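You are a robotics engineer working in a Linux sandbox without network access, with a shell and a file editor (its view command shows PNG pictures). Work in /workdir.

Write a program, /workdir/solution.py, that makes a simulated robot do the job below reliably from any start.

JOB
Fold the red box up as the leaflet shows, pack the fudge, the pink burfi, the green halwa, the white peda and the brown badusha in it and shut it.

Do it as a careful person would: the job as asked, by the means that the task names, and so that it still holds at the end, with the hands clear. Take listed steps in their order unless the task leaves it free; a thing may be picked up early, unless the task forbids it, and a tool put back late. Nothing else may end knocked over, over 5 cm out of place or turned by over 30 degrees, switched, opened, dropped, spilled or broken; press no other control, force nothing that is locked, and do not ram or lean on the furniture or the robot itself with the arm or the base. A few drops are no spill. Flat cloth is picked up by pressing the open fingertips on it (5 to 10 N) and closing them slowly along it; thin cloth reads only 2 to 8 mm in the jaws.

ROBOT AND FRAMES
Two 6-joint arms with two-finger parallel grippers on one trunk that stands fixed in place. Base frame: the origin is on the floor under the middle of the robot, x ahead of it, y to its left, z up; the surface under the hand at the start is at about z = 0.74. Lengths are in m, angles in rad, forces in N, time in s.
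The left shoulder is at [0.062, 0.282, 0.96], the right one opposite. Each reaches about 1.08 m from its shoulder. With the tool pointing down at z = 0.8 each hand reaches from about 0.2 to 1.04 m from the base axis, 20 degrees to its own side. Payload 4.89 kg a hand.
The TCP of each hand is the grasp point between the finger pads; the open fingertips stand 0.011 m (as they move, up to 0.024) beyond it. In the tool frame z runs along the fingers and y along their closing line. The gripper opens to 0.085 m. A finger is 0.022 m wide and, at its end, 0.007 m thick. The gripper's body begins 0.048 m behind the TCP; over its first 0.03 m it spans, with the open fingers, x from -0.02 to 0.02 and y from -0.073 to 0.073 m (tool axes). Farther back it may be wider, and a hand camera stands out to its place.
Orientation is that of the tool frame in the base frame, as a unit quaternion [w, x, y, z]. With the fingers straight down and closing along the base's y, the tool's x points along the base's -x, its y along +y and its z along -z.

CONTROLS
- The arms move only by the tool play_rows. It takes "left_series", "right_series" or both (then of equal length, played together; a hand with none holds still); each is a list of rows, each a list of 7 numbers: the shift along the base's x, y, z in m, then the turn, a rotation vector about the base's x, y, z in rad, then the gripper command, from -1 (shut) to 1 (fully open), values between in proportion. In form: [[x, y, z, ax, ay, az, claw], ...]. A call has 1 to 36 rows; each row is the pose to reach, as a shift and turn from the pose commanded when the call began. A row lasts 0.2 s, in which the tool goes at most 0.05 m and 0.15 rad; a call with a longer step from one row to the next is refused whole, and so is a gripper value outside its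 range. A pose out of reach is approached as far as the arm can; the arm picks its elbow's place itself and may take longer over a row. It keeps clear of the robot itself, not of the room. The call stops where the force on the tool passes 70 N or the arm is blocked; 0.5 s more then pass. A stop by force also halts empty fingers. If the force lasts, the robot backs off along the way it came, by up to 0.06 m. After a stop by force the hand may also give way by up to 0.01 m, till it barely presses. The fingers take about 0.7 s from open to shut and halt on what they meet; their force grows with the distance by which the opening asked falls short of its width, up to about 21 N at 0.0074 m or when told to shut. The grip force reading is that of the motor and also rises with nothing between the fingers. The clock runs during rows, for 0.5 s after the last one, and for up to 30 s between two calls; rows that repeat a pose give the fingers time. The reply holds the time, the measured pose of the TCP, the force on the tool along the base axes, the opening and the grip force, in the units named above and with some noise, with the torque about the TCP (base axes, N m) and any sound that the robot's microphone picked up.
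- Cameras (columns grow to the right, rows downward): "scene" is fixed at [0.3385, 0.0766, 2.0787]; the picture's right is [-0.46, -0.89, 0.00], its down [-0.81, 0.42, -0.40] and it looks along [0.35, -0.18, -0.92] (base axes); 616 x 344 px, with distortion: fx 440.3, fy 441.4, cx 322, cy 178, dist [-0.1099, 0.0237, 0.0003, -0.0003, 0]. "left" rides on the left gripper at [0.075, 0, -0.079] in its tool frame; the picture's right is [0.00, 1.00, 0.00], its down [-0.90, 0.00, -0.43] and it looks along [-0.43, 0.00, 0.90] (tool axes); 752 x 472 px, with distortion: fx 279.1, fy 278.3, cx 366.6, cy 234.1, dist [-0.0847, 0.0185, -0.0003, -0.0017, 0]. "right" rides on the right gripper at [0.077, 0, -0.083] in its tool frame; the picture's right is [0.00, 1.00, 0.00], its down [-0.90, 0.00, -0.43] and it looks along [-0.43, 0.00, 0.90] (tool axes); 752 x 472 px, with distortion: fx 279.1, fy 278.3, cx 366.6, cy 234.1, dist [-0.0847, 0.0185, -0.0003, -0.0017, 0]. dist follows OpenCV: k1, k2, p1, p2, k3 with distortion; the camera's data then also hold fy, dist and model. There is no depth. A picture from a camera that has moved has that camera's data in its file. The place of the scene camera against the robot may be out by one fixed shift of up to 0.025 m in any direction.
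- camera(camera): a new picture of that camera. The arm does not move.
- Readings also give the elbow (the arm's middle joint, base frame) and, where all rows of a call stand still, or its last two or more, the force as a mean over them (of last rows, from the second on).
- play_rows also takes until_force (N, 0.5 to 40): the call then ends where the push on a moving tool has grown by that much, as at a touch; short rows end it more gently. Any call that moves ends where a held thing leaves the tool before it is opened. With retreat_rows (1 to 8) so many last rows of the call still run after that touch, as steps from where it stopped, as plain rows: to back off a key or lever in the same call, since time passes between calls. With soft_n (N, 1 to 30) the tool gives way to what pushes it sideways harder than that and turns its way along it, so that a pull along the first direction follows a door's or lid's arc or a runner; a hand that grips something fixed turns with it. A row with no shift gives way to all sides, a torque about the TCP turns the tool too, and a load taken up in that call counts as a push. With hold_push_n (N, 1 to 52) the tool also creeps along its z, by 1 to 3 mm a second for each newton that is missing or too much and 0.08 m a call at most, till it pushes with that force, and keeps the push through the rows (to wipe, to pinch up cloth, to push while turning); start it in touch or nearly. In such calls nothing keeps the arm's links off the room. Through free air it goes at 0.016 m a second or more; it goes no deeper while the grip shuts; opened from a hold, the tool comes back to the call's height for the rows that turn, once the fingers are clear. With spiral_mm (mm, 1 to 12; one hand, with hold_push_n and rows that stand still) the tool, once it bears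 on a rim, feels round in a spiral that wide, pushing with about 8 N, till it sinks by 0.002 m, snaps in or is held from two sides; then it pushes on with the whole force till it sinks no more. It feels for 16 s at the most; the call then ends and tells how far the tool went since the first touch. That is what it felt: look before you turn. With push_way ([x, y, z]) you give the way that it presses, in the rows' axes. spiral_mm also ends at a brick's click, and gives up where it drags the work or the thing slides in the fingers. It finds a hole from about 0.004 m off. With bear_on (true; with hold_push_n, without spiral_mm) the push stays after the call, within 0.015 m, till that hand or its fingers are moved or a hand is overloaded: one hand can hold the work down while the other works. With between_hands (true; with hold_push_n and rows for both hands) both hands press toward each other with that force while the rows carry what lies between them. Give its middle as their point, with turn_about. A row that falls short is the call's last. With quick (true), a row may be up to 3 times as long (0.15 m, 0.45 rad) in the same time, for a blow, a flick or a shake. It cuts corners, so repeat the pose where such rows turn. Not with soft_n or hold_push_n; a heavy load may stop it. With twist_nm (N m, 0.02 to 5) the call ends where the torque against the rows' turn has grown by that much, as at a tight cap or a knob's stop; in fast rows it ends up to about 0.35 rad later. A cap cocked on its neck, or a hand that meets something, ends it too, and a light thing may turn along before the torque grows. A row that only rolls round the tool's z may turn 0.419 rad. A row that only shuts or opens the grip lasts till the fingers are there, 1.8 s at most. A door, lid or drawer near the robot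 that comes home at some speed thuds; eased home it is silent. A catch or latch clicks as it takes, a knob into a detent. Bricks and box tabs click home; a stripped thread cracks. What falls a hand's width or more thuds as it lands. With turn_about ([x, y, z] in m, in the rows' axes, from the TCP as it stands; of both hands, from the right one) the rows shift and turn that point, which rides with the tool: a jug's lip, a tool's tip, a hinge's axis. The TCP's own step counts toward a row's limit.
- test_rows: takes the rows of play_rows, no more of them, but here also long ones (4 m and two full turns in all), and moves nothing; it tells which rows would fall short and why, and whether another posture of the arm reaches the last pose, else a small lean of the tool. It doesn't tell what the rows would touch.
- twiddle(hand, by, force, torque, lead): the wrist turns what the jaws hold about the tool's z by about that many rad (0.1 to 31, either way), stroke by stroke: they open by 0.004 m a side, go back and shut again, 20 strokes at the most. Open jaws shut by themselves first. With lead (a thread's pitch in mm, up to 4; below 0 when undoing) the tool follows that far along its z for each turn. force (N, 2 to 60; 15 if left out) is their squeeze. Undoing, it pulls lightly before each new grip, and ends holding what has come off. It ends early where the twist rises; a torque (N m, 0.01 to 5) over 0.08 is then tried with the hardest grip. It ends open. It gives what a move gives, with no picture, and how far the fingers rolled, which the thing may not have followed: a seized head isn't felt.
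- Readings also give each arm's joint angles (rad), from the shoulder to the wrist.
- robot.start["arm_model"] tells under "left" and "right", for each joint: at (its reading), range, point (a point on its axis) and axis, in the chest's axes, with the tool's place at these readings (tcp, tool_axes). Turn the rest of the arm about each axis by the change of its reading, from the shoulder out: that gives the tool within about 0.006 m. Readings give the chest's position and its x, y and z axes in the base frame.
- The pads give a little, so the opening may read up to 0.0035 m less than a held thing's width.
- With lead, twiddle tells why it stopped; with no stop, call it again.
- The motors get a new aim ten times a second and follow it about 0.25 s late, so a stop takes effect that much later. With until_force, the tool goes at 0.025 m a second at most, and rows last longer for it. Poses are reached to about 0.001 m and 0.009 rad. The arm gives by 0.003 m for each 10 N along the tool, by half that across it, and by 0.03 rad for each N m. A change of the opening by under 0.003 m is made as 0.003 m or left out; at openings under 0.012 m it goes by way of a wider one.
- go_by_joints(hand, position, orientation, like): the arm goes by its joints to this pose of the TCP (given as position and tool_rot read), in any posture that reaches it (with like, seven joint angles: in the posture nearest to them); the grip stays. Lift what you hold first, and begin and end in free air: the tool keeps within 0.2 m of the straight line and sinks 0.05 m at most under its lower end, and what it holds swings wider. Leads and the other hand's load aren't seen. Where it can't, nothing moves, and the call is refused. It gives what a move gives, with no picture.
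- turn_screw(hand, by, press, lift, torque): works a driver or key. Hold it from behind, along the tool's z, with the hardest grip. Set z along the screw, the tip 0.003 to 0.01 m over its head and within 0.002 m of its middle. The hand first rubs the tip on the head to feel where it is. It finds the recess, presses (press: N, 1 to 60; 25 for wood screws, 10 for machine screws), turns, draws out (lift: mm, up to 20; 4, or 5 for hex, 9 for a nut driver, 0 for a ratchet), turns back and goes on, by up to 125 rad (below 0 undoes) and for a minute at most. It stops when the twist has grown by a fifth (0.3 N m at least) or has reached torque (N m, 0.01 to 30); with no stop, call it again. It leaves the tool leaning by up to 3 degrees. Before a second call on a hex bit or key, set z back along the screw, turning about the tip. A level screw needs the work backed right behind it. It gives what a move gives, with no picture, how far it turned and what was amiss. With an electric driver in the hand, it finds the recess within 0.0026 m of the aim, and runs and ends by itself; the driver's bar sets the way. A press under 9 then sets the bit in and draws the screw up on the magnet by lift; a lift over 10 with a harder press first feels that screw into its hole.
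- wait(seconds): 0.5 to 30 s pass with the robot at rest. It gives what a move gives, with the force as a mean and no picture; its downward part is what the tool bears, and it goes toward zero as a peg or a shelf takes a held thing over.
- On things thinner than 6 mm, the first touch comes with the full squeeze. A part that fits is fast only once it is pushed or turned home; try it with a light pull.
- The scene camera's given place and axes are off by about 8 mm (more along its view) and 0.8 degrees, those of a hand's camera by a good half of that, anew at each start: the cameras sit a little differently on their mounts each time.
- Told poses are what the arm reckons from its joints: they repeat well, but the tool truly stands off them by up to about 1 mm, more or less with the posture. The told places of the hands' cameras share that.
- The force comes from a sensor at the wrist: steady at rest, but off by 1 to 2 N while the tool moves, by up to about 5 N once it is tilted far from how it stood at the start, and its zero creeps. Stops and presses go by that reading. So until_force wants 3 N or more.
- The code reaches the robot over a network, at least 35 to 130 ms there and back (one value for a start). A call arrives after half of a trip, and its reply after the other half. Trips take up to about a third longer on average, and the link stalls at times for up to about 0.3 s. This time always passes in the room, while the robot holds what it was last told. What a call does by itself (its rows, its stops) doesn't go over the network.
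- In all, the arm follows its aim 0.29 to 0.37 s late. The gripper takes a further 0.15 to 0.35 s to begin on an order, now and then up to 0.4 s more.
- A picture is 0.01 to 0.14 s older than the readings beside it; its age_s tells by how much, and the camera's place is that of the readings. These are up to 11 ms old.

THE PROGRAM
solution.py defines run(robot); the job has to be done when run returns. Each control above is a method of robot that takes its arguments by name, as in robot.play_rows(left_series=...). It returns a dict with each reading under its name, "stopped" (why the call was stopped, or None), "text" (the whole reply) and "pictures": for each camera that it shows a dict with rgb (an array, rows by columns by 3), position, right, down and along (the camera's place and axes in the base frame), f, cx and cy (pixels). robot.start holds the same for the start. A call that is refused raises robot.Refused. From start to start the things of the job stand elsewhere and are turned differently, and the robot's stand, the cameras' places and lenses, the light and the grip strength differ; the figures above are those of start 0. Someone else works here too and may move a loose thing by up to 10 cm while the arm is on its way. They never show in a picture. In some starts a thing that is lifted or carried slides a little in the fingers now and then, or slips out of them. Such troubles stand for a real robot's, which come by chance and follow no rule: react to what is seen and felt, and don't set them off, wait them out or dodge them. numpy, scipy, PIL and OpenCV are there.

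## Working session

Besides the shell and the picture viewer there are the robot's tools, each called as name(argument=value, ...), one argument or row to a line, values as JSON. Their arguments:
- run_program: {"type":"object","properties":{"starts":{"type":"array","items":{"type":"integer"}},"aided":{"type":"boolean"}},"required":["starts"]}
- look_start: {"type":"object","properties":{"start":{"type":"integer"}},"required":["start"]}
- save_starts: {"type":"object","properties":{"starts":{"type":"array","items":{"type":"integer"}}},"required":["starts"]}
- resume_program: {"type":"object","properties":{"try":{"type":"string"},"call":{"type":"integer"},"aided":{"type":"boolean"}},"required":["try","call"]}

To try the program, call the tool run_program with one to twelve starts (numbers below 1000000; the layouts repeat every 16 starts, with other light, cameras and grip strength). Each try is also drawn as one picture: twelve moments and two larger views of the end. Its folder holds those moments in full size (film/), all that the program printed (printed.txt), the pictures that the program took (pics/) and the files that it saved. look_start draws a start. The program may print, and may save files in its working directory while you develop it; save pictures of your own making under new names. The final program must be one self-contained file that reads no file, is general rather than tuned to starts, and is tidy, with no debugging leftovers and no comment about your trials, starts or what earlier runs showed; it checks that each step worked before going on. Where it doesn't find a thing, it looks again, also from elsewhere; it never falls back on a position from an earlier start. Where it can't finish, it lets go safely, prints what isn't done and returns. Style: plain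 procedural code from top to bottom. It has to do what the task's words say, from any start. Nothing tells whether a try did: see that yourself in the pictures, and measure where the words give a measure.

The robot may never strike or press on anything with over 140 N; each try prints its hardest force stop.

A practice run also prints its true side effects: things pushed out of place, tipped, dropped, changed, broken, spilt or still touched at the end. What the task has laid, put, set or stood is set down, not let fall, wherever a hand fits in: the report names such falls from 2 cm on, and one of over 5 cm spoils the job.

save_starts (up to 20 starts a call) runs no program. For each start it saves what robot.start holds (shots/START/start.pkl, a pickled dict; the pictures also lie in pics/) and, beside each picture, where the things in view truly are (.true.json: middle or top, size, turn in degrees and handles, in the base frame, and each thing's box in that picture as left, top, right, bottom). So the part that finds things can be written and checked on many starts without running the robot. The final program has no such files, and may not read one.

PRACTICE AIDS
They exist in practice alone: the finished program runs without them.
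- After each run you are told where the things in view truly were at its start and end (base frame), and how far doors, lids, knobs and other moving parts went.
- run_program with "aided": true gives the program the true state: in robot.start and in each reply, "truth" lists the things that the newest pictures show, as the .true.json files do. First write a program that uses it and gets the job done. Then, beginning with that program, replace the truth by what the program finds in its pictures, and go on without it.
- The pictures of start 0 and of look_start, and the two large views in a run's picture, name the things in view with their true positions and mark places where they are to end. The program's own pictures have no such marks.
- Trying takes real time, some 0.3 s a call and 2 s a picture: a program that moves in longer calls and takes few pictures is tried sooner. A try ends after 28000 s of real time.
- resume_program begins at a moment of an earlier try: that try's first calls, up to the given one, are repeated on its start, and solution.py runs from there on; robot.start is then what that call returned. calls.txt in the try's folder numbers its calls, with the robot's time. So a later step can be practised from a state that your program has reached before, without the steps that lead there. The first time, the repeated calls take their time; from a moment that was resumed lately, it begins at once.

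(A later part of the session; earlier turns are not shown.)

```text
truly, at the start (base frame, m): red box middle [0.822, -0.221, 0.741], turned -162.0 degrees; fudge middle [1.013, 0.158, 0.755], turned 110.0 degrees; red box inside top [0.822, -0.223, 0.743], turned -162.0 degrees; pink burfi middle [0.961, 0.136, 0.754], turned 103.0 degrees; green halwa middle [0.906, 0.125, 0.754], turned 109.0 degrees; white peda middle [0.854, 0.102, 0.753], turned 107.0 degrees; brown badusha middle [0.799, 0.091, 0.754], turned 107.0 degrees; red box right side middle [0.725, -0.252, 0.741], turned to -0.0 degrees (shut 90.0, open 0.0); red box right back ear middle [0.757, -0.354, 0.741], turned to 0.0 degrees (shut 90.0, open 0.0); red box right front ear middle [0.692, -0.149, 0.741], turned to -0.0 degrees (shut 90.0, open 0.0); red box right lid wing middle [0.799, -0.451, 0.741], turned to 0.0 degrees (shut 90.0, open 0.0); red box back wall middle [0.854, -0.323, 0.741], turned to -0.0 degrees (shut 90.0, open 0.0); red box front wall middle [0.789, -0.119, 0.741], turned to -0.0 degrees (shut 90.0, open 0.0); red box wall top middle [0.781, -0.091, 0.741], turned to -0.0 degrees (shut 90.0, open 0.0); red box lid middle [0.885, -0.42, 0.741], turned to 0.0 degrees (shut 90.0, open 0.0); red box inner wall middle [0.772, -0.064, 0.741], turned to 0.0 degrees (shut 90.0, open 0.0)
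truly, at the end (base frame, m): red box middle [0.728, -0.109, 0.741], turned -175.0 degrees; red box inside top [0.728, -0.11, 0.743], turned -175.0 degrees; red box back wall middle [0.735, -0.191, 0.767], turned to 87.6 degrees (shut 90.0, open 0.0); red box lid middle [0.728, -0.116, 0.79], turned to 94.5 degrees (shut 90.0, open 0.0); red box right lid wing middle [0.656, -0.12, 0.77], turned to 89.2 degrees (shut 90.0, open 0.0); red box left lid wing middle [0.8, -0.107, 0.77], turned to 89.5 degrees (shut 90.0, open 0.0); red box wall top middle [0.721, -0.03, 0.792], turned to 92.6 degrees (shut 90.0, open 0.0); red box right side middle [0.651, -0.115, 0.767], turned to 89.7 degrees (shut 90.0, open 0.0); red box left side middle [0.804, -0.102, 0.767], turned to 90.1 degrees (shut 90.0, open 0.0); steel sweet tray middle [0.906, 0.122, 0.745], turned 107.0 degrees; red box front wall middle [0.72, -0.027, 0.767], turned to 89.5 degrees (shut 90.0, open 0.0); red box inner wall middle [0.721, -0.034, 0.767], turned to 86.6 degrees (shut 90.0, open 0.0); red box lid flap middle [0.721, -0.039, 0.766], turned to 85.2 degrees (shut 90.0, open 0.0); red box right front ear middle [0.674, -0.035, 0.767], turned to 89.6 degrees (shut 90.0, open 0.0)
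truly, parts that move: red box right side turns from 90 (shut) to 0 (open) degrees: -0 at the start, -0 to 147.7 on the way, 89.7 at the end; red box right back ear turns from 90 (shut) to 0 (open) degrees: 0 at the start, -27.9 to 172 on the way, 89.5 at the end; red box right front ear turns from 90 (shut) to 0 (open) degrees: -0 at the start, -28 to 154.2 on the way, 89.6 at the end; red box right lid wing turns from 90 (shut) to 0 (open) degrees: 0 at the start, 0 to 172 on the way, 89.2 at the end; red box back wall turns from 90 (shut) to 0 (open) degrees: -0 at the start, -0.7 to 90.5 on the way, 87.6 at the end; red box front wall turns from 90 (shut) to 0 (open) degrees: -0 at the start, -0.1 to 90.7 on the way, 89.5 at the end; red box wall top turns from 90 (shut) to 0 (open) degrees: -0 at the start, -0.1 to 93.9 on the way, 92.6 at the end; red box lid turns from 90 (shut) to 0 (open) degrees: 0 at the start, -1.1 to 94.5 on the way, 94.5 at the end
The box is folded, packed and shut.

start 75: the program ran to its end; ended at 862 s after 556 calls; force stops 0; side effects: none; picture: runs/076_start75/film.png
truly, at the start (base frame, m): red box middle [0.704, -0.08, 0.741], turned -147.0 degrees; fudge middle [0.701, 0.335, 0.755], turned -105.0 degrees; red box inside top [0.705, -0.081, 0.743], turned -147.0 degrees; pink burfi middle [0.757, 0.323, 0.754], turned -112.0 degrees; green halwa middle [0.808, 0.3, 0.754], turned -106.0 degrees; white peda middle [0.863, 0.288, 0.753], turned -108.0 degrees; brown badusha middle [0.914, 0.265, 0.754], turned -108.0 degrees; red box right front ear middle [0.56, -0.045, 0.741], turned to -0.0 degrees (shut 90.0, open 0.0); red box right side middle [0.619, -0.135, 0.741], turned to -0.0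 degrees (shut 90.0, open 0.0); red box front wall middle [0.646, 0.01, 0.741], turned to -0.0 degrees (shut 90.0, open 0.0); red box wall top middle [0.63, 0.035, 0.741], turned to -0.0 degrees (shut 90.0, open 0.0); red box inner wall middle [0.615, 0.059, 0.741], turned to 0.0 degrees (shut 90.0, open 0.0); red box right back ear middle [0.677, -0.225, 0.741], turned to 0.0 degrees (shut 90.0, open 0.0); red box left front ear middle [0.731, 0.066, 0.741], turned to -0.0 degrees (shut 90.0, open 0.0); red box back wall middle [0.763, -0.17, 0.741], turned to -0.0 degrees (shut 90.0, open 0.0); red box left side middle [0.79, -0.024, 0.741], turned to -0.0 degrees (shut 90.0, open 0.0)
truly, at the end (base frame, m): red box inside top [0.651, -0.049, 0.743], turned -178.0 degrees; red box wall top middle [0.648, 0.031, 0.792], turned to 92.5 degrees (shut 90.0, open 0.0); red box back wall middle [0.653, -0.13, 0.767], turned to 87.7 degrees (shut 90.0, open 0.0); steel sweet tray middle [0.81, 0.302, 0.745], turned -108.0 degrees; red box lid middle [0.651, -0.054, 0.789], turned to 94.7 degrees (shut 90.0, open 0.0); red box front wall middle [0.648, 0.035, 0.767], turned to 89.4 degrees (shut 90.0, open 0.0); red box inner wall middle [0.648, 0.027, 0.767], turned to 86.7 degrees (shut 90.0, open 0.0); red box lid flap middle [0.649, 0.023, 0.765], turned to 85.0 degrees (shut 90.0, open 0.0); red box left lid wing middle [0.723, -0.05, 0.77], turned to 88.8 degrees (shut 90.0, open 0.0); red box left side middle [0.727, -0.045, 0.767], turned to 89.7 degrees (shut 90.0, open 0.0); red box right lid wing middle [0.578, -0.054, 0.77], turned to 89.0 degrees (shut 90.0, open 0.0); red box right side middle [0.574, -0.049, 0.767], turned to 89.7 degrees (shut 90.0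, open 0.0)
truly, parts that move: red box right front ear turns from 90 (shut) to 0 (open) degrees: -0 at the start, -27.7 to 154.7 on the way, 89.6 at the end; red box right side turns from 90 (shut) to 0 (open) degrees: -0 at the start, -0 to 147.6 on the way, 89.7 at the end; red box front wall turns from 90 (shut) to 0 (open) degrees: -0 at the start, -0.1 to 90.7 on the way, 89.4 at the end; red box wall top turns from 90 (shut) to 0 (open) degrees: -0 at the start, -0.1 to 93.9 on the way, 92.5 at the end; red box inner wall turns from 90 (shut) to 0 (open) degrees: 0 at the start, 0 to 132.7 on the way, 86.7 at the end; red box right back ear turns from 90 (shut) to 0 (open) degrees: 0 at the start, -27.7 to 172 on the way, 89.5 at the end; red box left front ear turns from 90 (shut) to 0 (open) degrees: -0 at the start, -22.1 to 154.2 on the way, 89.6 at the end; red box back wall turns from 90 (shut) to 0 (open) degrees: -0 at the start, -1.3 to 90.5 on the way, 87.7 at the end
The box is folded, packed and shut.

start 76: the program ran to its end; ended at 865 s after 541 calls; force stops 0; side effects: none; picture: runs/076_start76/film.png
truly, at the start (base frame, m): red box middle [0.823, -0.153, 0.741], turned -160.0 degrees; fudge middle [0.887, 0.328, 0.755], turned 151.0 degrees; red box inside top [0.823, -0.154, 0.743], turned -160.0 degrees; pink burfi middle [0.863, 0.277, 0.754], turned 144.0 degrees; green halwa middle [0.829, 0.233, 0.754], turned 150.0 degrees; white peda middle [0.804, 0.182, 0.753], turned 148.0 degrees; brown badusha middle [0.77, 0.137, 0.754], turned 148.0 degrees; red box right front ear middle [0.69, -0.087, 0.741], turned to -0.0 degrees (shut 90.0, open 0.0); red box right side middle [0.727, -0.188,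 0.741], turned to -0.0 degrees (shut 90.0, open 0.0); red box wall top middle [0.776, -0.025, 0.741], turned to -0.0 degrees (shut 90.0, open 0.0); red box inner wall middle [0.766, 0.002, 0.741], turned to 0.0 degrees (shut 90.0, open 0.0); red box front wall middle [0.786, -0.052, 0.741], turned to -0.0 degrees (shut 90.0, open 0.0); steel sweet tray middle [0.831, 0.23, 0.745], turned 148.0 degrees; red box right back ear middle [0.764, -0.288, 0.741], turned to 0.0 degrees (shut 90.0, open 0.0); red box back wall middle [0.86, -0.253, 0.741], turned to -0.0 degrees (shut 90.0, open 0.0); red box left front ear middle [0.881, -0.017, 0.741], turned to -0.0 degrees (shut 90.0, open 0.0)
truly, at the end (base frame, m): red box inside top [0.791, -0.048, 0.743], turned -180.0 degrees; red box wall top middle [0.791, 0.032, 0.792], turned to 92.6 degrees (shut 90.0, open 0.0); red box front wall middle [0.791, 0.035, 0.767], turned to 89.5 degrees (shut 90.0, open 0.0); red box inner wall middle [0.791, 0.028, 0.767], turned to 86.6 degrees (shut 90.0, open 0.0); red box back wall middle [0.791, -0.129, 0.767], turned to 87.6 degrees (shut 90.0, open 0.0); red box lid flap middle [0.791, 0.024, 0.766], turned to 85.3 degrees (shut 90.0, open 0.0); steel sweet tray middle [0.832, 0.234, 0.745], turned 148.0 degrees; red box lid middle [0.791, -0.054, 0.79], turned to 94.4 degrees (shut 90.0, open 0.0); red box right lid wing middle [0.719, -0.051, 0.77], turned to 89.0 degrees (shut 90.0, open 0.0); red box right side middle [0.714, -0.047, 0.767], turned to 89.9 degrees (shut 90.0, open 0.0); red box left lid wing middle [0.863, -0.051, 0.77], turned to 89.3 degrees (shut 90.0, open 0.0); red box left side middle [0.867, -0.046, 0.767], turned to 89.9 degrees (shut 90.0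, open 0.0)
truly, parts that move: red box right front ear turns from 90 (shut) to 0 (open) degrees: -0 at the start, -26.9 to 155.3 on the way, 89.6 at the end; red box right side turns from 90 (shut) to 0 (open) degrees: -0 at the start, -0 to 147.2 on the way, 89.9 at the end; red box wall top turns from 90 (shut) to 0 (open) degrees: -0 at the start, -0.1 to 94 on the way, 92.6 at the end; red box inner wall turns from 90 (shut) to 0 (open) degrees: 0 at the start, 0 to 134.5 on the way, 86.6 at the end; red box front wall turns from 90 (shut) to 0 (open) degrees: -0 at the start, -0.1 to 90.7 on the way, 89.5 at the end; red box right back ear turns from 90 (shut) to 0 (open) degrees: 0 at the start, -26.9 to 172 on the way, 89.5 at the end; red box back wall turns from 90 (shut) to 0 (open) degrees: -0 at the start, -0.6 to 90.5 on the way, 87.6 at the end; red box left front ear turns from 90 (shut) to 0 (open) degrees: -0 at the start, -22.5 to 155.1 on the way, 89.6 at the end
The box is folded, packed and shut.

start 77: the program ran to its end; ended at 439 s after 277 calls; force stops 0; side effects: none; picture: runs/076_start77/film.png
truly, at the start (base frame, m): red box middle [0.688, -0.304, 0.741], turned 158.0 degrees; fudge middle [0.905, 0.14, 0.755], turned 126.0 degrees; red box inside top [0.687, -0.306, 0.743], turned 158.0 degrees; pink burfi middle [0.861, 0.105, 0.754], turned 119.0 degrees; green halwa middle [0.81, 0.08, 0.754], turned 125.0 degrees; white peda middle [0.767, 0.044, 0.753], turned 123.0 degrees; brown badusha middle [0.716, 0.019, 0.754], turned 123.0 degrees; red box right side middle [0.593, -0.265, 0.741], turned to -0.0 degrees (shut 90.0, open 0.0); red box right front ear middle [0.634, -0.166, 0.741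], turned to -0.0 degrees (shut 90.0, open 0.0); red box right back ear middle [0.553, -0.364, 0.741], turned to 0.0 degrees (shut 90.0, open 0.0); red box front wall middle [0.729, -0.205, 0.741], turned to -0.0 degrees (shut 90.0, open 0.0); red box back wall middle [0.647, -0.403, 0.741], turned to -0.0 degrees (shut 90.0, open 0.0); red box wall top middle [0.74, -0.178, 0.741], turned to -0.0 degrees (shut 90.0, open 0.0); red box inner wall middle [0.751, -0.152, 0.741], turned to -0.0 degrees (shut 90.0, open 0.0); red box right lid wing middle [0.522, -0.465, 0.741], turned to 0.0 degrees (shut 90.0, open 0.0); red box left side middle [0.782, -0.343, 0.741], turned to -0.0 degrees (shut 90.0, open 0.0)
truly, at the end (base frame, m): red box middle [0.785, 0.208, 0.754], turned 161.0 degrees; fudge middle [0.905, 0.141, 0.755], turned 126.0 degrees; red box inside top [0.785, 0.207, 0.756], turned 161.0 degrees; pink burfi middle [0.861, 0.105, 0.754], turned 119.0 degrees; green halwa middle [0.81, 0.078, 0.754], turned 125.0 degrees; red box left back ear middle [0.81, 0.111, 0.797], turned to 69.8 degrees (shut 90.0, open 0.0); red box right back ear middle [0.702, 0.145, 0.793], turned to 64.5 degrees (shut 90.0, open 0.0); red box left side middle [0.863, 0.185, 0.782], turned to 75.7 degrees (shut 90.0, open 0.0); red box inner wall middle [0.816, 0.304, 0.799], turned to 76.1 degrees (shut 90.0, open 0.0); red box back wall middle [0.75, 0.107, 0.766], turned to -0.2 degrees (shut 90.0, open 0.0); red box right side middle [0.707, 0.238, 0.775], turned to 76.7 degrees (shut 90.0, open 0.0); red box left front ear middle [0.864, 0.273, 0.778], turned to 78.1 degrees (shut 90.0, open 0.0); red box wall top middle [0.823, 0.323, 0.782], turned to 28.6 degrees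 (shut 90.0, open 0.0); red box right front ear middle [0.761, 0.308, 0.773], turned to 79.2 degrees (shut 90.0, open 0.0); red box front wall middle [0.817, 0.303, 0.761], turned to 48.0 degrees (shut 90.0, open 0.0); steel sweet tray middle [0.812, 0.077, 0.745], turned 123.0 degrees
truly, parts that move: red box right side turns from 90 (shut) to 0 (open) degrees: -0 at the start, -0 to 148.4 on the way, 76.7 at the end; red box right front ear turns from 90 (shut) to 0 (open) degrees: -0 at the start, -29.7 to 155.3 on the way, 79.2 at the end; red box right back ear turns from 90 (shut) to 0 (open) degrees: 0 at the start, -29.6 to 159.9 on the way, 64.5 at the end; red box front wall turns from 90 (shut) to 0 (open) degrees: -0 at the start, -0.2 to 90.6 on the way, 48 at the end; red box back wall turns from 90 (shut) to 0 (open) degrees: -0 at the start, -1.9 to 3.1 on the way, -0.2 at the end; red box wall top turns from 90 (shut) to 0 (open) degrees: -0 at the start, -0.1 to 55.6 on the way, 28.6 at the end; red box inner wall turns from 90 (shut) to 0 (open) degrees: -0 at the start, -0 to 135.5 on the way, 76.1 at the end; red box right lid wing turns from 90 (shut) to 0 (open) degrees: 0 at the start, 0 to 0.5 on the way, 0.5 at the end
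Trying again, since the left hand's move was stopped.
Trying again, since the right hand did not get to its place (out of reach).
Trying again, since the left hand did not get to its place (out of reach).
Stopped, since the left hand did not get to its place (out of reach). Not done: rolling the inner wall over, locking the inner wall, drawing the box to the tray, folding the lid's near wing, folding the lid's far wing, folding the lid's flap, setting the near back ear, setting the far back ear, raising the back wall, pressing the front wall home, packing the fudge, packing the pink burfi, packing the green halwa, packing the white peda, packing the brown badusha, shutting the lid.

start 78: the program ran to its end; ended at 909 s after 554 calls; force stops 0; side effects: none; picture: runs/076_start78/film.png
truly, at the start (base frame, m): red box middle [0.867, -0.215, 0.741], turned -172.0 degrees; fudge middle [0.753, 0.047, 0.755], turned -8.0 degrees; red box inside top [0.867, -0.216, 0.743], turned -172.0 degrees; pink burfi middle [0.758, 0.103, 0.754], turned -15.0 degrees; green halwa middle [0.774, 0.157, 0.754], turned -9.0 degrees; white peda middle [0.779, 0.213, 0.753], turned -11.0 degrees; brown badusha middle [0.796, 0.267, 0.754], turned -11.0 degrees; steel sweet tray middle [0.772, 0.158, 0.745], turned -11.0 degrees; red box right side middle [0.766, -0.229, 0.741], turned to -0.0 degrees (shut 90.0, open 0.0); red box right front ear middle [0.751, -0.122, 0.741], turned to -0.0 degrees (shut 90.0, open 0.0); red box right back ear middle [0.781, -0.334, 0.741], turned to 0.0 degrees (shut 90.0, open 0.0); red box front wall middle [0.852, -0.108, 0.741], turned to -0.0 degrees (shut 90.0, open 0.0); red box wall top middle [0.848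, -0.08, 0.741], turned to -0.0 degrees (shut 90.0, open 0.0); red box right lid wing middle [0.806, -0.438, 0.741], turned to 0.0 degrees (shut 90.0, open 0.0)
truly, at the end (base frame, m): red box middle [0.754, -0.105, 0.741], turned 179.0 degrees; red box inside top [0.754, -0.107, 0.743], turned 179.0 degrees; red box back wall middle [0.753, -0.188, 0.767], turned to 87.6 degrees (shut 90.0, open 0.0); red box lid middle [0.754, -0.113, 0.79], turned to 94.2 degrees (shut 90.0, open 0.0); steel sweet tray middle [0.772, 0.158, 0.745], turned -11.0 degrees; red box wall top middle [0.756, -0.027, 0.792], turned to 92.5 degrees (shut 90.0, open 0.0); red box right lid wing middle [0.682, -0.109, 0.77], turned to 89.4 degrees (shut 90.0, open 0.0); red box left lid wing middle [0.826, -0.111, 0.77], turned to 89.7 degrees (shut 90.0, open 0.0); red box right side middle [0.678, -0.104, 0.767], turned to 89.7 degrees (shut 90.0, open 0.0); red box left side middle [0.831, -0.107, 0.767], turned to 89.7 degrees (shut 90.0, open 0.0); red box front wall middle [0.756, -0.024, 0.767], turned to 89.4 degrees (shut 90.0, open 0.0); red box inner wall middle [0.756, -0.031, 0.767], turned to 86.7 degrees (shut 90.0, open 0.0); red box lid flap middle [0.756, -0.035, 0.767], turned to 85.6 degrees (shut 90.0, open 0.0); red box right front ear middle [0.708, -0.026, 0.767], turned to 89.6 degrees (shut 90.0, open 0.0)
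truly, parts that move: red box right side turns from 90 (shut) to 0 (open) degrees: -0 at the start, -0 to 148.1 on the way, 89.7 at the end; red box right front ear turns from 90 (shut) to 0 (open) degrees: -0 at the start, -28.8 to 154.9 on the way, 89.6 at the end; red box right back ear turns from 90 (shut) to 0 (open) degrees: 0 at the start, -28.7 to 172 on the way, 89.5 at the end; red box front wall turns from 90 (shut) to 0 (open) degrees: -0 at the start, -0.1 to 90.7 on the way, 89.4 at the end; red box wall top turns from 90 (shut) to 0 (open) degrees: -0 at the start, -0.1 to 93.9 on the way, 92.5 at the end; red box right lid wing turns from 90 (shut) to 0 (open) degrees: 0 at the start, 0 to 172 on the way, 89.4 at the end; red box back wall turns from 90 (shut) to 0 (open) degrees: -0 at the start, -0.6 to 90.5 on the way, 87.6 at the end; red box lid turns from 90 (shut) to 0 (open) degrees: 0 at the start, 0 to 94.2 on the way, 94.2 at the end
The box is folded, packed and shut.

start 81: the program ran to its end; ended at 867 s after 557 calls; force stops 0; side effects: none; picture: runs/076_start81/film.png
truly, at the start (base frame, m): red box middle [0.839, -0.295, 0.741], turned -170.0 degrees; fudge middle [1.007, -0.049, 0.755], turned 81.0 degrees; red box inside top [0.839, -0.297, 0.743], turned -170.0 degrees; pink burfi middle [0.951, -0.044, 0.754], turned 74.0 degrees; green halwa middle [0.898, -0.027, 0.754], turned 80.0 degrees; white peda middle [0.842, -0.021, 0.753], turned 78.0 degrees; brown badusha middle [0.788, -0.004, 0.754], turned 78.0 degrees; red box right side middle [0.738, -0.312, 0.741], turned to -0.0 degrees (shut 90.0, open 0.0); red box right back ear middle [0.756, -0.418, 0.741], turned to 0.0 degrees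 (shut 90.0, open 0.0); red box right front ear middle [0.72, -0.206, 0.741], turned to -0.0 degrees (shut 90.0, open 0.0); red box back wall middle [0.856, -0.401, 0.741], turned to -0.0 degrees (shut 90.0, open 0.0); red box right lid wing middle [0.783, -0.52, 0.741], turned to 0.0 degrees (shut 90.0, open 0.0); red box front wall middle [0.821, -0.189, 0.741], turned to -0.0 degrees (shut 90.0, open 0.0); red box wall top middle [0.816, -0.161, 0.741], turned to -0.0 degrees (shut 90.0, open 0.0); red box lid middle [0.873, -0.502, 0.741], turned to 0.0 degrees (shut 90.0, open 0.0); red box inner wall middle [0.811, -0.133, 0.741], turned to 0.0 degrees (shut 90.0, open 0.0)
truly, at the end (base frame, m): red box middle [0.748, -0.165, 0.741], turned 166.0 degrees; red box inside top [0.748, -0.167, 0.743], turned 166.0 degrees; red box lid middle [0.746, -0.172, 0.79], turned to 94.4 degrees (shut 90.0, open 0.0); red box back wall middle [0.729, -0.246, 0.767], turned to 87.6 degrees (shut 90.0, open 0.0); red box left lid wing middle [0.817, -0.187, 0.77], turned to 89.0 degrees (shut 90.0, open 0.0); red box left side middle [0.823, -0.183, 0.767], turned to 89.8 degrees (shut 90.0, open 0.0); red box right lid wing middle [0.677, -0.153, 0.77], turned to 89.2 degrees (shut 90.0, open 0.0); red box wall top middle [0.766, -0.089, 0.792], turned to 92.5 degrees (shut 90.0, open 0.0); red box right side middle [0.674, -0.148, 0.767], turned to 89.7 degrees (shut 90.0, open 0.0); red box lid flap middle [0.765, -0.097, 0.766], turned to 85.3 degrees (shut 90.0, open 0.0); red box inner wall middle [0.766, -0.093, 0.767], turned to 86.7 degrees (shut 90.0, open 0.0); red box front wall middle [0.767, -0.086, 0.767], turned to 89.5 degrees (shut 90.0, open 0.0);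 steel sweet tray middle [0.896, -0.029, 0.745], turned 78.0 degrees
truly, parts that move: red box right side turns from 90 (shut) to 0 (open) degrees: -0 at the start, -0 to 147.1 on the way, 89.7 at the end; red box right back ear turns from 90 (shut) to 0 (open) degrees: 0 at the start, -26.5 to 172 on the way, 89.5 at the end; red box right front ear turns from 90 (shut) to 0 (open) degrees: -0 at the start, -26.5 to 153.3 on the way, 89.6 at the end; red box back wall turns from 90 (shut) to 0 (open) degrees: -0 at the start, -0.3 to 90.5 on the way, 87.6 at the end; red box right lid wing turns from 90 (shut) to 0 (open) degrees: 0 at the start, 0 to 172 on the way, 89.2 at the end; red box front wall turns from 90 (shut) to 0 (open) degrees: -0 at the start, -0.1 to 90.7 on the way, 89.5 at the end; red box wall top turns from 90 (shut) to 0 (open) degrees: -0 at the start, -0.1 to 93.9 on the way, 92.5 at the end; red box lid turns from 90 (shut) to 0 (open) degrees: 0 at the start, -0.7 to 94.4 on the way, 94.4 at the end
The box is folded, packed and shut.
```

```bash
cd /workdir && md5sum solution.py v/solution_076.py && ls runs | tail -15 && ls runs/076_start77 runs/076_start77/film && cat runs/076_start77/printed.txt && wc -l runs/076_start77/calls.txt && ls runs/076_start77/pics | wc -l
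```

```text
cc23317c8606cfd29fd381b876af235d  solution.py
cc23317c8606cfd29fd381b876af235d  v/solution_076.py
073_start57
074_start57
075_start49
076_start68
076_start69
076_start70
076_start71
076_start72
076_start73
076_start74
076_start75
076_start76
076_start77
076_start78
076_start81
runs/076_start77:
calls.txt
film
film.png
pics
printed.txt
solution.py

runs/076_start77/film:
00_0s.png
01_31s.png
02_65s.png
03_100s.png
04_127s.png
05_187s.png
06_245s.png
07_290s.png
08_337s.png
09_380s.png
10_410s.png
11_439s.png
Trying again, since the left hand's move was stopped.
Trying again, since the right hand did not get to its place (out of reach).
Trying again, since the left hand did not get to its place (out of reach).
Stopped, since the left hand did not get to its place (out of reach). Not done: rolling the inner wall over, locking the inner wall, drawing the box to the tray, folding the lid's near wing, folding the lid's far wing, folding the lid's flap, setting the near back ear, setting the far back ear, raising the back wall, pressing the front wall home, packing the fudge, packing the pink burfi, packing the green halwa, packing the white peda, packing the brown badusha, shutting the lid.
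277 runs/076_start77/calls.txt
246
```

```bash
cd /workdir && cat src/10_motion.py src/25_look.py
```

```text
"""Fold the sweet box as its leaflet shows, pack the five sweets in it and shut it.

Places on the box are given in its own frame, in mm: u runs from the front wall (-) to the lid (+),
v across it (+ away from the robot) and z up from the table. Azimuths are degrees from u toward v.
"""
import cv2
import numpy as np
from scipy.optimize import least_squares
from scipy.spatial.transform import Rotation

HANDS = ("left", "right")
UP = np.array([0.0, 0.0, 1.0])
DOWN = np.diag([-1.0, 1.0, -1.0])
SHOULDERS = {"left": np.array([0.06, 0.42, 0.96]), "right": np.array([0.06, -0.42, 0.96])}
TABLE_Z = 0.74
FULL_OPEN = 85.0

world = {}


class Trouble(Exception):
    """A step that did not work and cannot be put right."""


# ---------------------------------------------------------------- geometry

def sin(degrees):
    return np.sin(np.radians(degrees))


def cos(degrees):
    return np.cos(np.radians(degrees))


def heading(azimuth):
    return np.array([cos(azimuth), sin(azimuth), 0.0])


def azimuth_of(way):
    return np.degrees(np.arctan2(way[1], way[0]))


def ray(elevation):
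    return np.array([cos(elevation), 0.0, sin(elevation)])


def turn(axis, degrees):
    return Rotation.from_rotvec(np.radians(degrees) * np.asarray(axis, float)).as_matrix()


def turn_between(start, end):
    return Rotation.from_matrix(end @ start.T).as_rotvec()


def wrap(degrees, period=360.0):
    return (degrees + period / 2) % period - period / 2


def box_axes():
    return turn(UP, world["box"][2])


def on_box(point, box=None):
    """The base-frame place of a point given in mm in the frame of the box, which stands at (x, y, yaw)."""
    x, y, yaw = world["box"] if box is None else box
    return np.array([x, y, world["table"]]) + np.asarray(point, float) @ turn(UP, yaw).T / 1000


def in_box(place):
    return (np.asarray(place) - on_box([0, 0, 0])) @ box_axes() * 1000


def apart(one, other):
    """How far apart, in mm, two poses of the box put its ends."""
    ends = [[-140, 0, 0], [280, 0, 0]]
    return np.linalg.norm(on_box(ends, one) - on_box(ends, other), axis=1).max() * 1000


def follow(pose, before, after):
    """A hand's pose at the box, taken along as the box goes from one pose to another."""
    spin = turn(UP, after[2] - before[2])
    return on_box([0, 0, 0], after) + spin @ (pose[0] - on_box([0, 0, 0], before)), spin @ pose[1], pose[2]


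def attitude(camera, lean=0.0, toward=0.0, yaw=None):
    """Tool axes with the camera on the side `camera` and the wrist leaning by `lean` to the side `toward`."""
    yaw = world["box"][2] if yaw is None else yaw
    return turn(heading(yaw + toward + 90), lean) @ turn(UP, yaw + camera + 180) @ DOWN


def tip_reach(opening):
    """How far the fingertips stand beyond the TCP, in m, at this opening in mm."""
    return np.interp(opening, [0, 20, 42.5, 65, 85], [0.024, 0.0236, 0.0217, 0.0174, 0.011])


def tip_drop(axes, normal=UP):
    """How far, in mm, the middle of the shut fingertips stands off a face (normal in base axes) that they touch."""
    across, thick = abs(axes[:, 0] @ normal), abs(axes[:, 1] @ normal)
    return 6 * across + 6.5 * thick + 5 * (1 - np.sqrt(max(0.0, 1 - across ** 2)))


def tips_at(point, axes, opening=0.0):
    """The pose (TCP, axes, opening) that has the middle between the fingertips at this point of the box."""
    return on_box(point) - axes[:, 2] * tip_reach(opening), axes, opening


def above(pose, height):
    """The pose, raised as far as it takes to have the fingertips `height` mm over the table."""
    return np.array([*pose[0][:2], max(pose[0][2], world["table"] + height / 1000 + 0.024)]), *pose[1:]


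def twist(hand, pose):
    """By how many degrees the hand's camera is turned off the side of its shoulder."""
    return wrap(azimuth_of(pose[1][:, 0]) - azimuth_of(SHOULDERS[hand] - pose[0]))


def spare_reach(hand, pose):
    """How much farther, in m, the arm could stretch from this pose."""
    wrist = pose[0] - pose[1][:, 2] * 0.242 - SHOULDERS[hand]
    offset = np.sign(SHOULDERS[hand][1]) * np.arcsin(0.134 / np.hypot(*wrist[:2]))
    normal = heading(azimuth_of(wrist) + np.degrees(offset) + 90)
    wrist, link = wrist - normal * (wrist @ normal), np.cross(normal, pose[1][:, 2])
    return 0.817 - min(np.linalg.norm(wrist + link * sign / np.linalg.norm(link)) for sign in (-0.1, 0.1))


# ---------------------------------------------------------------- moving the arms

def measured(hand):
    reply = world["reply"]
    w, x, y, z = reply[hand + "_tool_rot"]
    return np.array(reply[hand + "_position"]), Rotation.from_quat([x, y, z, w]).as_matrix()


def tips(hand):
    """Where the fingertips are, in the frame of the box."""
    place, axes = measured(hand)
    return in_box(place + axes[:, 2] * tip_reach(opening_of(hand)))


def opening_of(hand):
    return world["reply"][hand + "_grip_width"] * 1000


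def grip_force(hand):
    return world["reply"][hand + "_finger_force"]


def force(hand):
    return np.array(world["reply"][hand + "_ft_force"])


def resync(hand):
    """Take the measured pose for the commanded one, where the two have come apart."""
    place, axes = measured(hand)
    aim, aim_axes, opening = world[hand]
    if np.linalg.norm(turn_between(axes, aim_axes)) < 0.02:
        axes = aim_axes
    world[hand] = (place if np.linalg.norm(place - aim) > 0.0012 else aim, axes, opening)


def play(routes, step=40.0, swing=7.5, loaded=False, **options):
    """Lead each hand of `routes` through its poses, in rows of at most `step` mm and `swing` degrees.

    `loaded` says that the hands end up bearing on something. Returns why the move was stopped, or None.
    """
    rows = {hand: [] for hand in routes}
    last = {hand: world[hand] for hand in routes}
    for index in range(max(len(route) for route in routes.values())):
        goal = {hand: route[min(index, len(route) - 1)] for hand, route in routes.items()}
        shift = {hand: goal[hand][0] - last[hand][0] for hand in routes}
        spin = {hand: turn_between(last[hand][1], goal[hand][1]) for hand in routes}
        need = [max(np.linalg.norm(shift[hand]) * 1000 / step, np.degrees(np.linalg.norm(spin[hand])) / swing)
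                for hand in routes]
        count = max(1, int(np.ceil(max(need) - 1e-6)))
        for hand in routes:
            for part in np.arange(1, count + 1) / count:
                rows[hand].append((last[hand][0] + shift[hand] * part,
                                   Rotation.from_rotvec(spin[hand] * part).as_matrix() @ last[hand][1], goal[hand][2]))
        last = goal
    for first in range(0, len(next(iter(rows.values()))), 36):
        series = {}
        for hand in routes:
            place, axes, _ = world[hand]
            batch = rows[hand][first:first + 36]
            series[hand + "_series"] = [[*map(float, p - place), *map(float, turn_between(axes, a)),
                                         float(np.clip(2 * o / FULL_OPEN - 1, -1, 1))] for p, a, o in batch]
            world[hand] = batch[-1]
        world["reply"] = reply = world["robot"].play_rows(**series, **options)
        world["heard"] += reply["text"]
        for hand in routes:
            if reply["stopped"] or not loaded or "hold_push_n" in options:
                resync(hand)
        if reply["stopped"]:
            return reply["stopped"]
    return None


def move(hand, *poses, **options):
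    return play({hand: poses}, **options)


def shifted(hand, shift):
    """The hand's commanded pose, shifted by so many mm along the axes of the box."""
    place, axes, opening = world[hand]
    return place + box_axes() @ np.asarray(shift, float) / 1000, axes, opening


def go(hand, *poses, **options):
    """A move through free air that has to arrive."""
    stopped = move(hand, *poses, **options)
    if not stopped and np.linalg.norm(measured(hand)[0] - poses[-1][0]) > 0.0012:
        stopped = move(hand, poses[-1])
    if stopped or np.linalg.norm(measured(hand)[0] - poses[-1][0]) > 0.004:
        raise Trouble(f"the {hand} hand did not get to its place ({stopped or 'out of reach'})")


def work(hand, *poses, **options):
    """A move that bears on the card. Where the card leaves the fingers, which ends a call, it goes on from there."""
    for _ in range(4):
        if not move(hand, *poses, loaded=True, **options):
            return
        if "left the tool" not in world["reply"]["text"]:
            break
        poses = poses[np.argmin([np.linalg.norm(pose[0] - world[hand][0]) for pose in poses]):]
    raise Trouble(f"the {hand} hand's move was stopped")


def travel(hand, pose, height=110.0):
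    """Rise till the fingertips are `height` mm over the table, cross over and come down to the pose."""
    go(hand, above(world[hand], height), above(pose, height), pose)


def set_jaws(hand, opening):
    move(hand, (*world[hand][:2], float(opening)), loaded=True)


def feel(hand, way, reach, newtons=4.0):
    """Creep up to `reach` mm along `way` (box axes) till the fingers touch something."""
    return bool(move(hand, shifted(hand, np.asarray(way, float) * reach), step=1.5, until_force=newtons))


def push_way(way):
    return [float(part) for part in box_axes() @ way / np.linalg.norm(way)]


def bear_down(hand, newtons):
    """Leave the hand pressing down, and ease off the sideways push that the arm's give adds to that."""
    options = dict(hold_push_n=newtons, push_way=push_way(-UP), bear_on=True)
    move(hand, *[world[hand]] * 6, **options)
    sideways = box_axes().T @ force(hand) * [1, 1, 0]
    if np.linalg.norm(sideways) > 3:
        eased = shifted(hand, sideways * 0.25)
        move(hand, *[eased] * 4, **options)


def let_up(hand, height=45.0):
    move(hand, shifted(hand, UP * height), step=10)


# ---------------------------------------------------------------- keeping track of the things

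def sees_box(views, box, bends):
    """Whether the pictures show red, and hardly any table, where the box is taken to be."""
    frames = panel_frames(box, bends)
    inside = np.concatenate([view["box"][silhouette(view, frames) > 0] for view in views])
    return (inside > 0).sum() > 1500 and (inside < 0).sum() < 0.15 * (inside > 0).sum()


def bent_creases():
    """The creases that have been bent and are still free to spring."""
    return [name for name, angle in world["bends"].items() if angle and name not in world["locked"]]


def look(*creases):
    """Find the box anew, wherever it has got to, and measure the named creases."""
    for yaws, reach in ((range(-24, 25, 6), 0.16), (range(0, 360, 6), 0.6), (range(0, 360, 6), 0.6)):
        views = take("left", "right", "scene")
        box, bends = world["box"], world["bends"]
        found = search_box(views, box, yaws, reach)
        if apart(found, box) > 12:
            found = search_box(views, found, range(-4, 5, 2), 0.04)
            box = max((box, found), key=lambda pose: cover(views, pose, bends))
        bends = search_bends(views, box, bends, creases)
        box, bends, count = fit_box(views, box, bends, sorted({*creases, *bent_creases()}))
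        if count > 80 and sees_box(views, box, bends):
            world["box"] = box
            world["bends"].update({name: bends[name] for name in creases})
            return views
        if reach > 0.5:
            stand_back()
        creases = [name for name in PANELS if name not in world["locked"]]
    raise Trouble("the box is not to be seen")


def stand_back():
    """Let go, and take both hands up to where their cameras have the whole table in view."""
    if world["taken from"] and holds_sweet(world["taken from"][0]):
        set_down(*world["taken from"])
    for hand in HANDS:
        if opening_of(hand) > 1.5 and grip_force(hand) > 1 or hand == "left" and world["pinching"]:
            set_jaws(hand, min(opening_of(hand) + 20, FULL_OPEN))
    world.update({"pinching": False, "holding": None, "taken from": None, "white": {}})
    play({hand: [above(world[hand], 240)] for hand in HANDS}, step=25)
    play({"left": [(np.array([0.8, 0.17, 1.12]), DOWN, 0.0)], "right": [(np.array([0.74, -0.27, 1.12]), DOWN, 0.0)]})


def park(hand):
    """Take a hand out of the other's way, to a place beyond its own end of the box from which it sees the box."""
    pose = tips_at([300 if hand == "right" else -330, -40, 240], attitude(-90))
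    if np.linalg.norm(world[hand][0] - pose[0]) > 0.03:
        move(hand, above(world[hand], 200), pose)


def overlook(*creases, u=60.0):
    """Look at the box with the right hand's camera from high above it."""
    pose = tips_at([u, 60, 200], attitude(-90))
    move("right", above(world["right"], 130), above(pose, 130))
    return look(*creases)


def reach_for(hand, pose, height=110.0):
    """Travel to a pose at the box while nothing holds it, with another look from just above."""
    start = world["box"]
    move(hand, above(world[hand], height), above(pose, height))
    look()
    if apart(start, world["box"]) > 15:
        raise Trouble("the box was moved")
    travel(hand, follow(pose, start, world["box"]), height)


def find_sweets(views, names, reach=0.14):
    """Find these sweets anew, each near where it was seen last. Returns those that do not show."""
    found = {name: find_sweet(views, name, np.array(world["sweets"][name]), reach) for name in names}
    world["sweets"].update({name: pose for name, pose in found.items() if pose})
    return [name for name in names if not found[name]]


def note_tray(views):
    """The tray lies under the row of sweets. Keep points along its rim, and the sweets' own places."""
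    middle = find_sweet(views, "green halwa", np.array([0.85, 0.1]), 0.7)
    if middle is None:
        return False
    found = {name: find_sweet(views, name, np.array(middle), 0.24) for name in SWEETS}
    if not all(pose or name == "white peda" for name, pose in found.items()):
        return False
    world["sweets"] = {name: pose or world["sweets"].get(name, middle) for name, pose in found.items()}
    places = np.array([pose[:2] for pose in world["sweets"].values()])
    along, across = np.linalg.svd(places - places.mean(axis=0))[2]
    rim = rim_marks(both_halves((-150, 60), (150, 60)), 10)[0][:, :2] / 1000
    world["tray"] = np.vstack([(places.min(axis=0) + places.max(axis=0)) / 2 + rim @ [along, across], places])
    return True


def survey():
    """Find the blank, the table's near edge and the tray."""
    first = [digest(camera, picture) for camera, picture in world["robot"].start["pictures"].items()]
    stand_back()
    for shift in (0.07, -0.16, 0.0):
        views = take("left", "right", "scene")
        world["edge"] = find_edge(first + views)
        box = search_box(views, (0.75, -0.15, 0.0), range(0, 360, 6), 0.7)
        world["box"] = fit_box(views, box, world["bends"], calibrate=("left", "right", "scene"))[0]
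        if sees_box(views, world["box"], world["bends"]) and note_tray(views):
            return
        play({hand: [(world[hand][0] + [shift, 0, 0], DOWN, 0.0)] for hand in HANDS})
    raise Trouble("the blank or a sweet is not to be seen")


def hover(left, right):
    """Bring both hands over the blank, each to its u and v and with its camera toward its azimuth."""
    poses = {"left": tips_at([*left[:2], 170], attitude(left[2], 15, 215)),
             "right": tips_at([*right[:2], 180], attitude(right[2]))}
    play({hand: [above(world[hand], 130), poses[hand]] for hand in HANDS})


def calibrate():
    """Work out how the cameras sit on their mounts, from views of the flat blank with the hands turned two ways."""
    straight, turned = ((-150, 50, -90), (90, 70, -90)), ((-215, 0, 0), (330, 0, 180))
    for _ in range(3):
        hover(*straight)
        look()
        before = world["box"]
        hover(*turned)
        views = take("left", "right", "scene")
        hover(*straight)
        views += look()
        if apart(before, world["box"]) < 4:
            for _ in range(2):
                world["box"] = fit_box(views, world["box"], world["bends"], calibrate=("left", "right", "scene"))[0]
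            return
    raise Trouble("the blank does not lie still")


# ---------------------------------------------------------------- where to work

BLANK = [(-138, 138, 128), (-192, 328, 78), (138, 280, 115)]


def clearance(box, zones):
    """How far, in mm, the tray stays off these zones (from u, to u, half width) of a box at this pose."""
    u, v = ((world["tray"] - box[:2]) @ turn(UP, box[2])[:2, :2] * 1000).T
    return min(np.maximum.reduce([low - u, u - high, np.abs(v) - half]).min() for low, high, half in zones)


def best_place(duties, zones, depths, y):
    """The pose of the box, near this y and along the table's edge, at which the hands reach all their `duties`
    and the tray is out of the `zones`. `depths` are the distances from the edge to choose from, the best first."""
    def cost(box):
        spare = min(spare_reach(hand, follow(pose, world["box"], box)) for hand, pose in duties) * 1000
        return (max(0, 25 - spare) ** 2 + max(0, -clearance(box, zones)) ** 2 * 0.5 + abs(box[1] - y) * 300
                + abs(off_edge(box[:2]) - depths[0]) * 3000 + abs(box[2] + 90 - angle) * 8)

    x, angle = world["edge"]
    places = [(x + (depth - side * sin(angle)) / cos(angle), side, angle - 90 + skew)
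              for depth in depths for side in np.arange(-0.4, y + 0.05, 0.015) for skew in (-10, -5, 0, 5)]
    return min(places, key=cost)


def way_round(goal, zones):
    """Poses that take the box to `goal` without pushing the tray."""
    start = np.array(world["box"])
    goal = np.array([*goal[:2], start[2] + wrap(goal[2] - start[2])])

    def route(aside):
        via = (start + goal) / 2 + [0, -aside, 0]
        count = int(apart(start, goal) / 30 + aside / 0.015) + 1
        return [a + (b - a) * part for a, b in ((start, via), (via, goal)) for part in np.arange(1, count + 1) / count]

    return max((route(aside) for aside in np.arange(0, 0.13, 0.02)),
               key=lambda poses: min(8, *[clearance(pose, zones) for pose in poses]))
```

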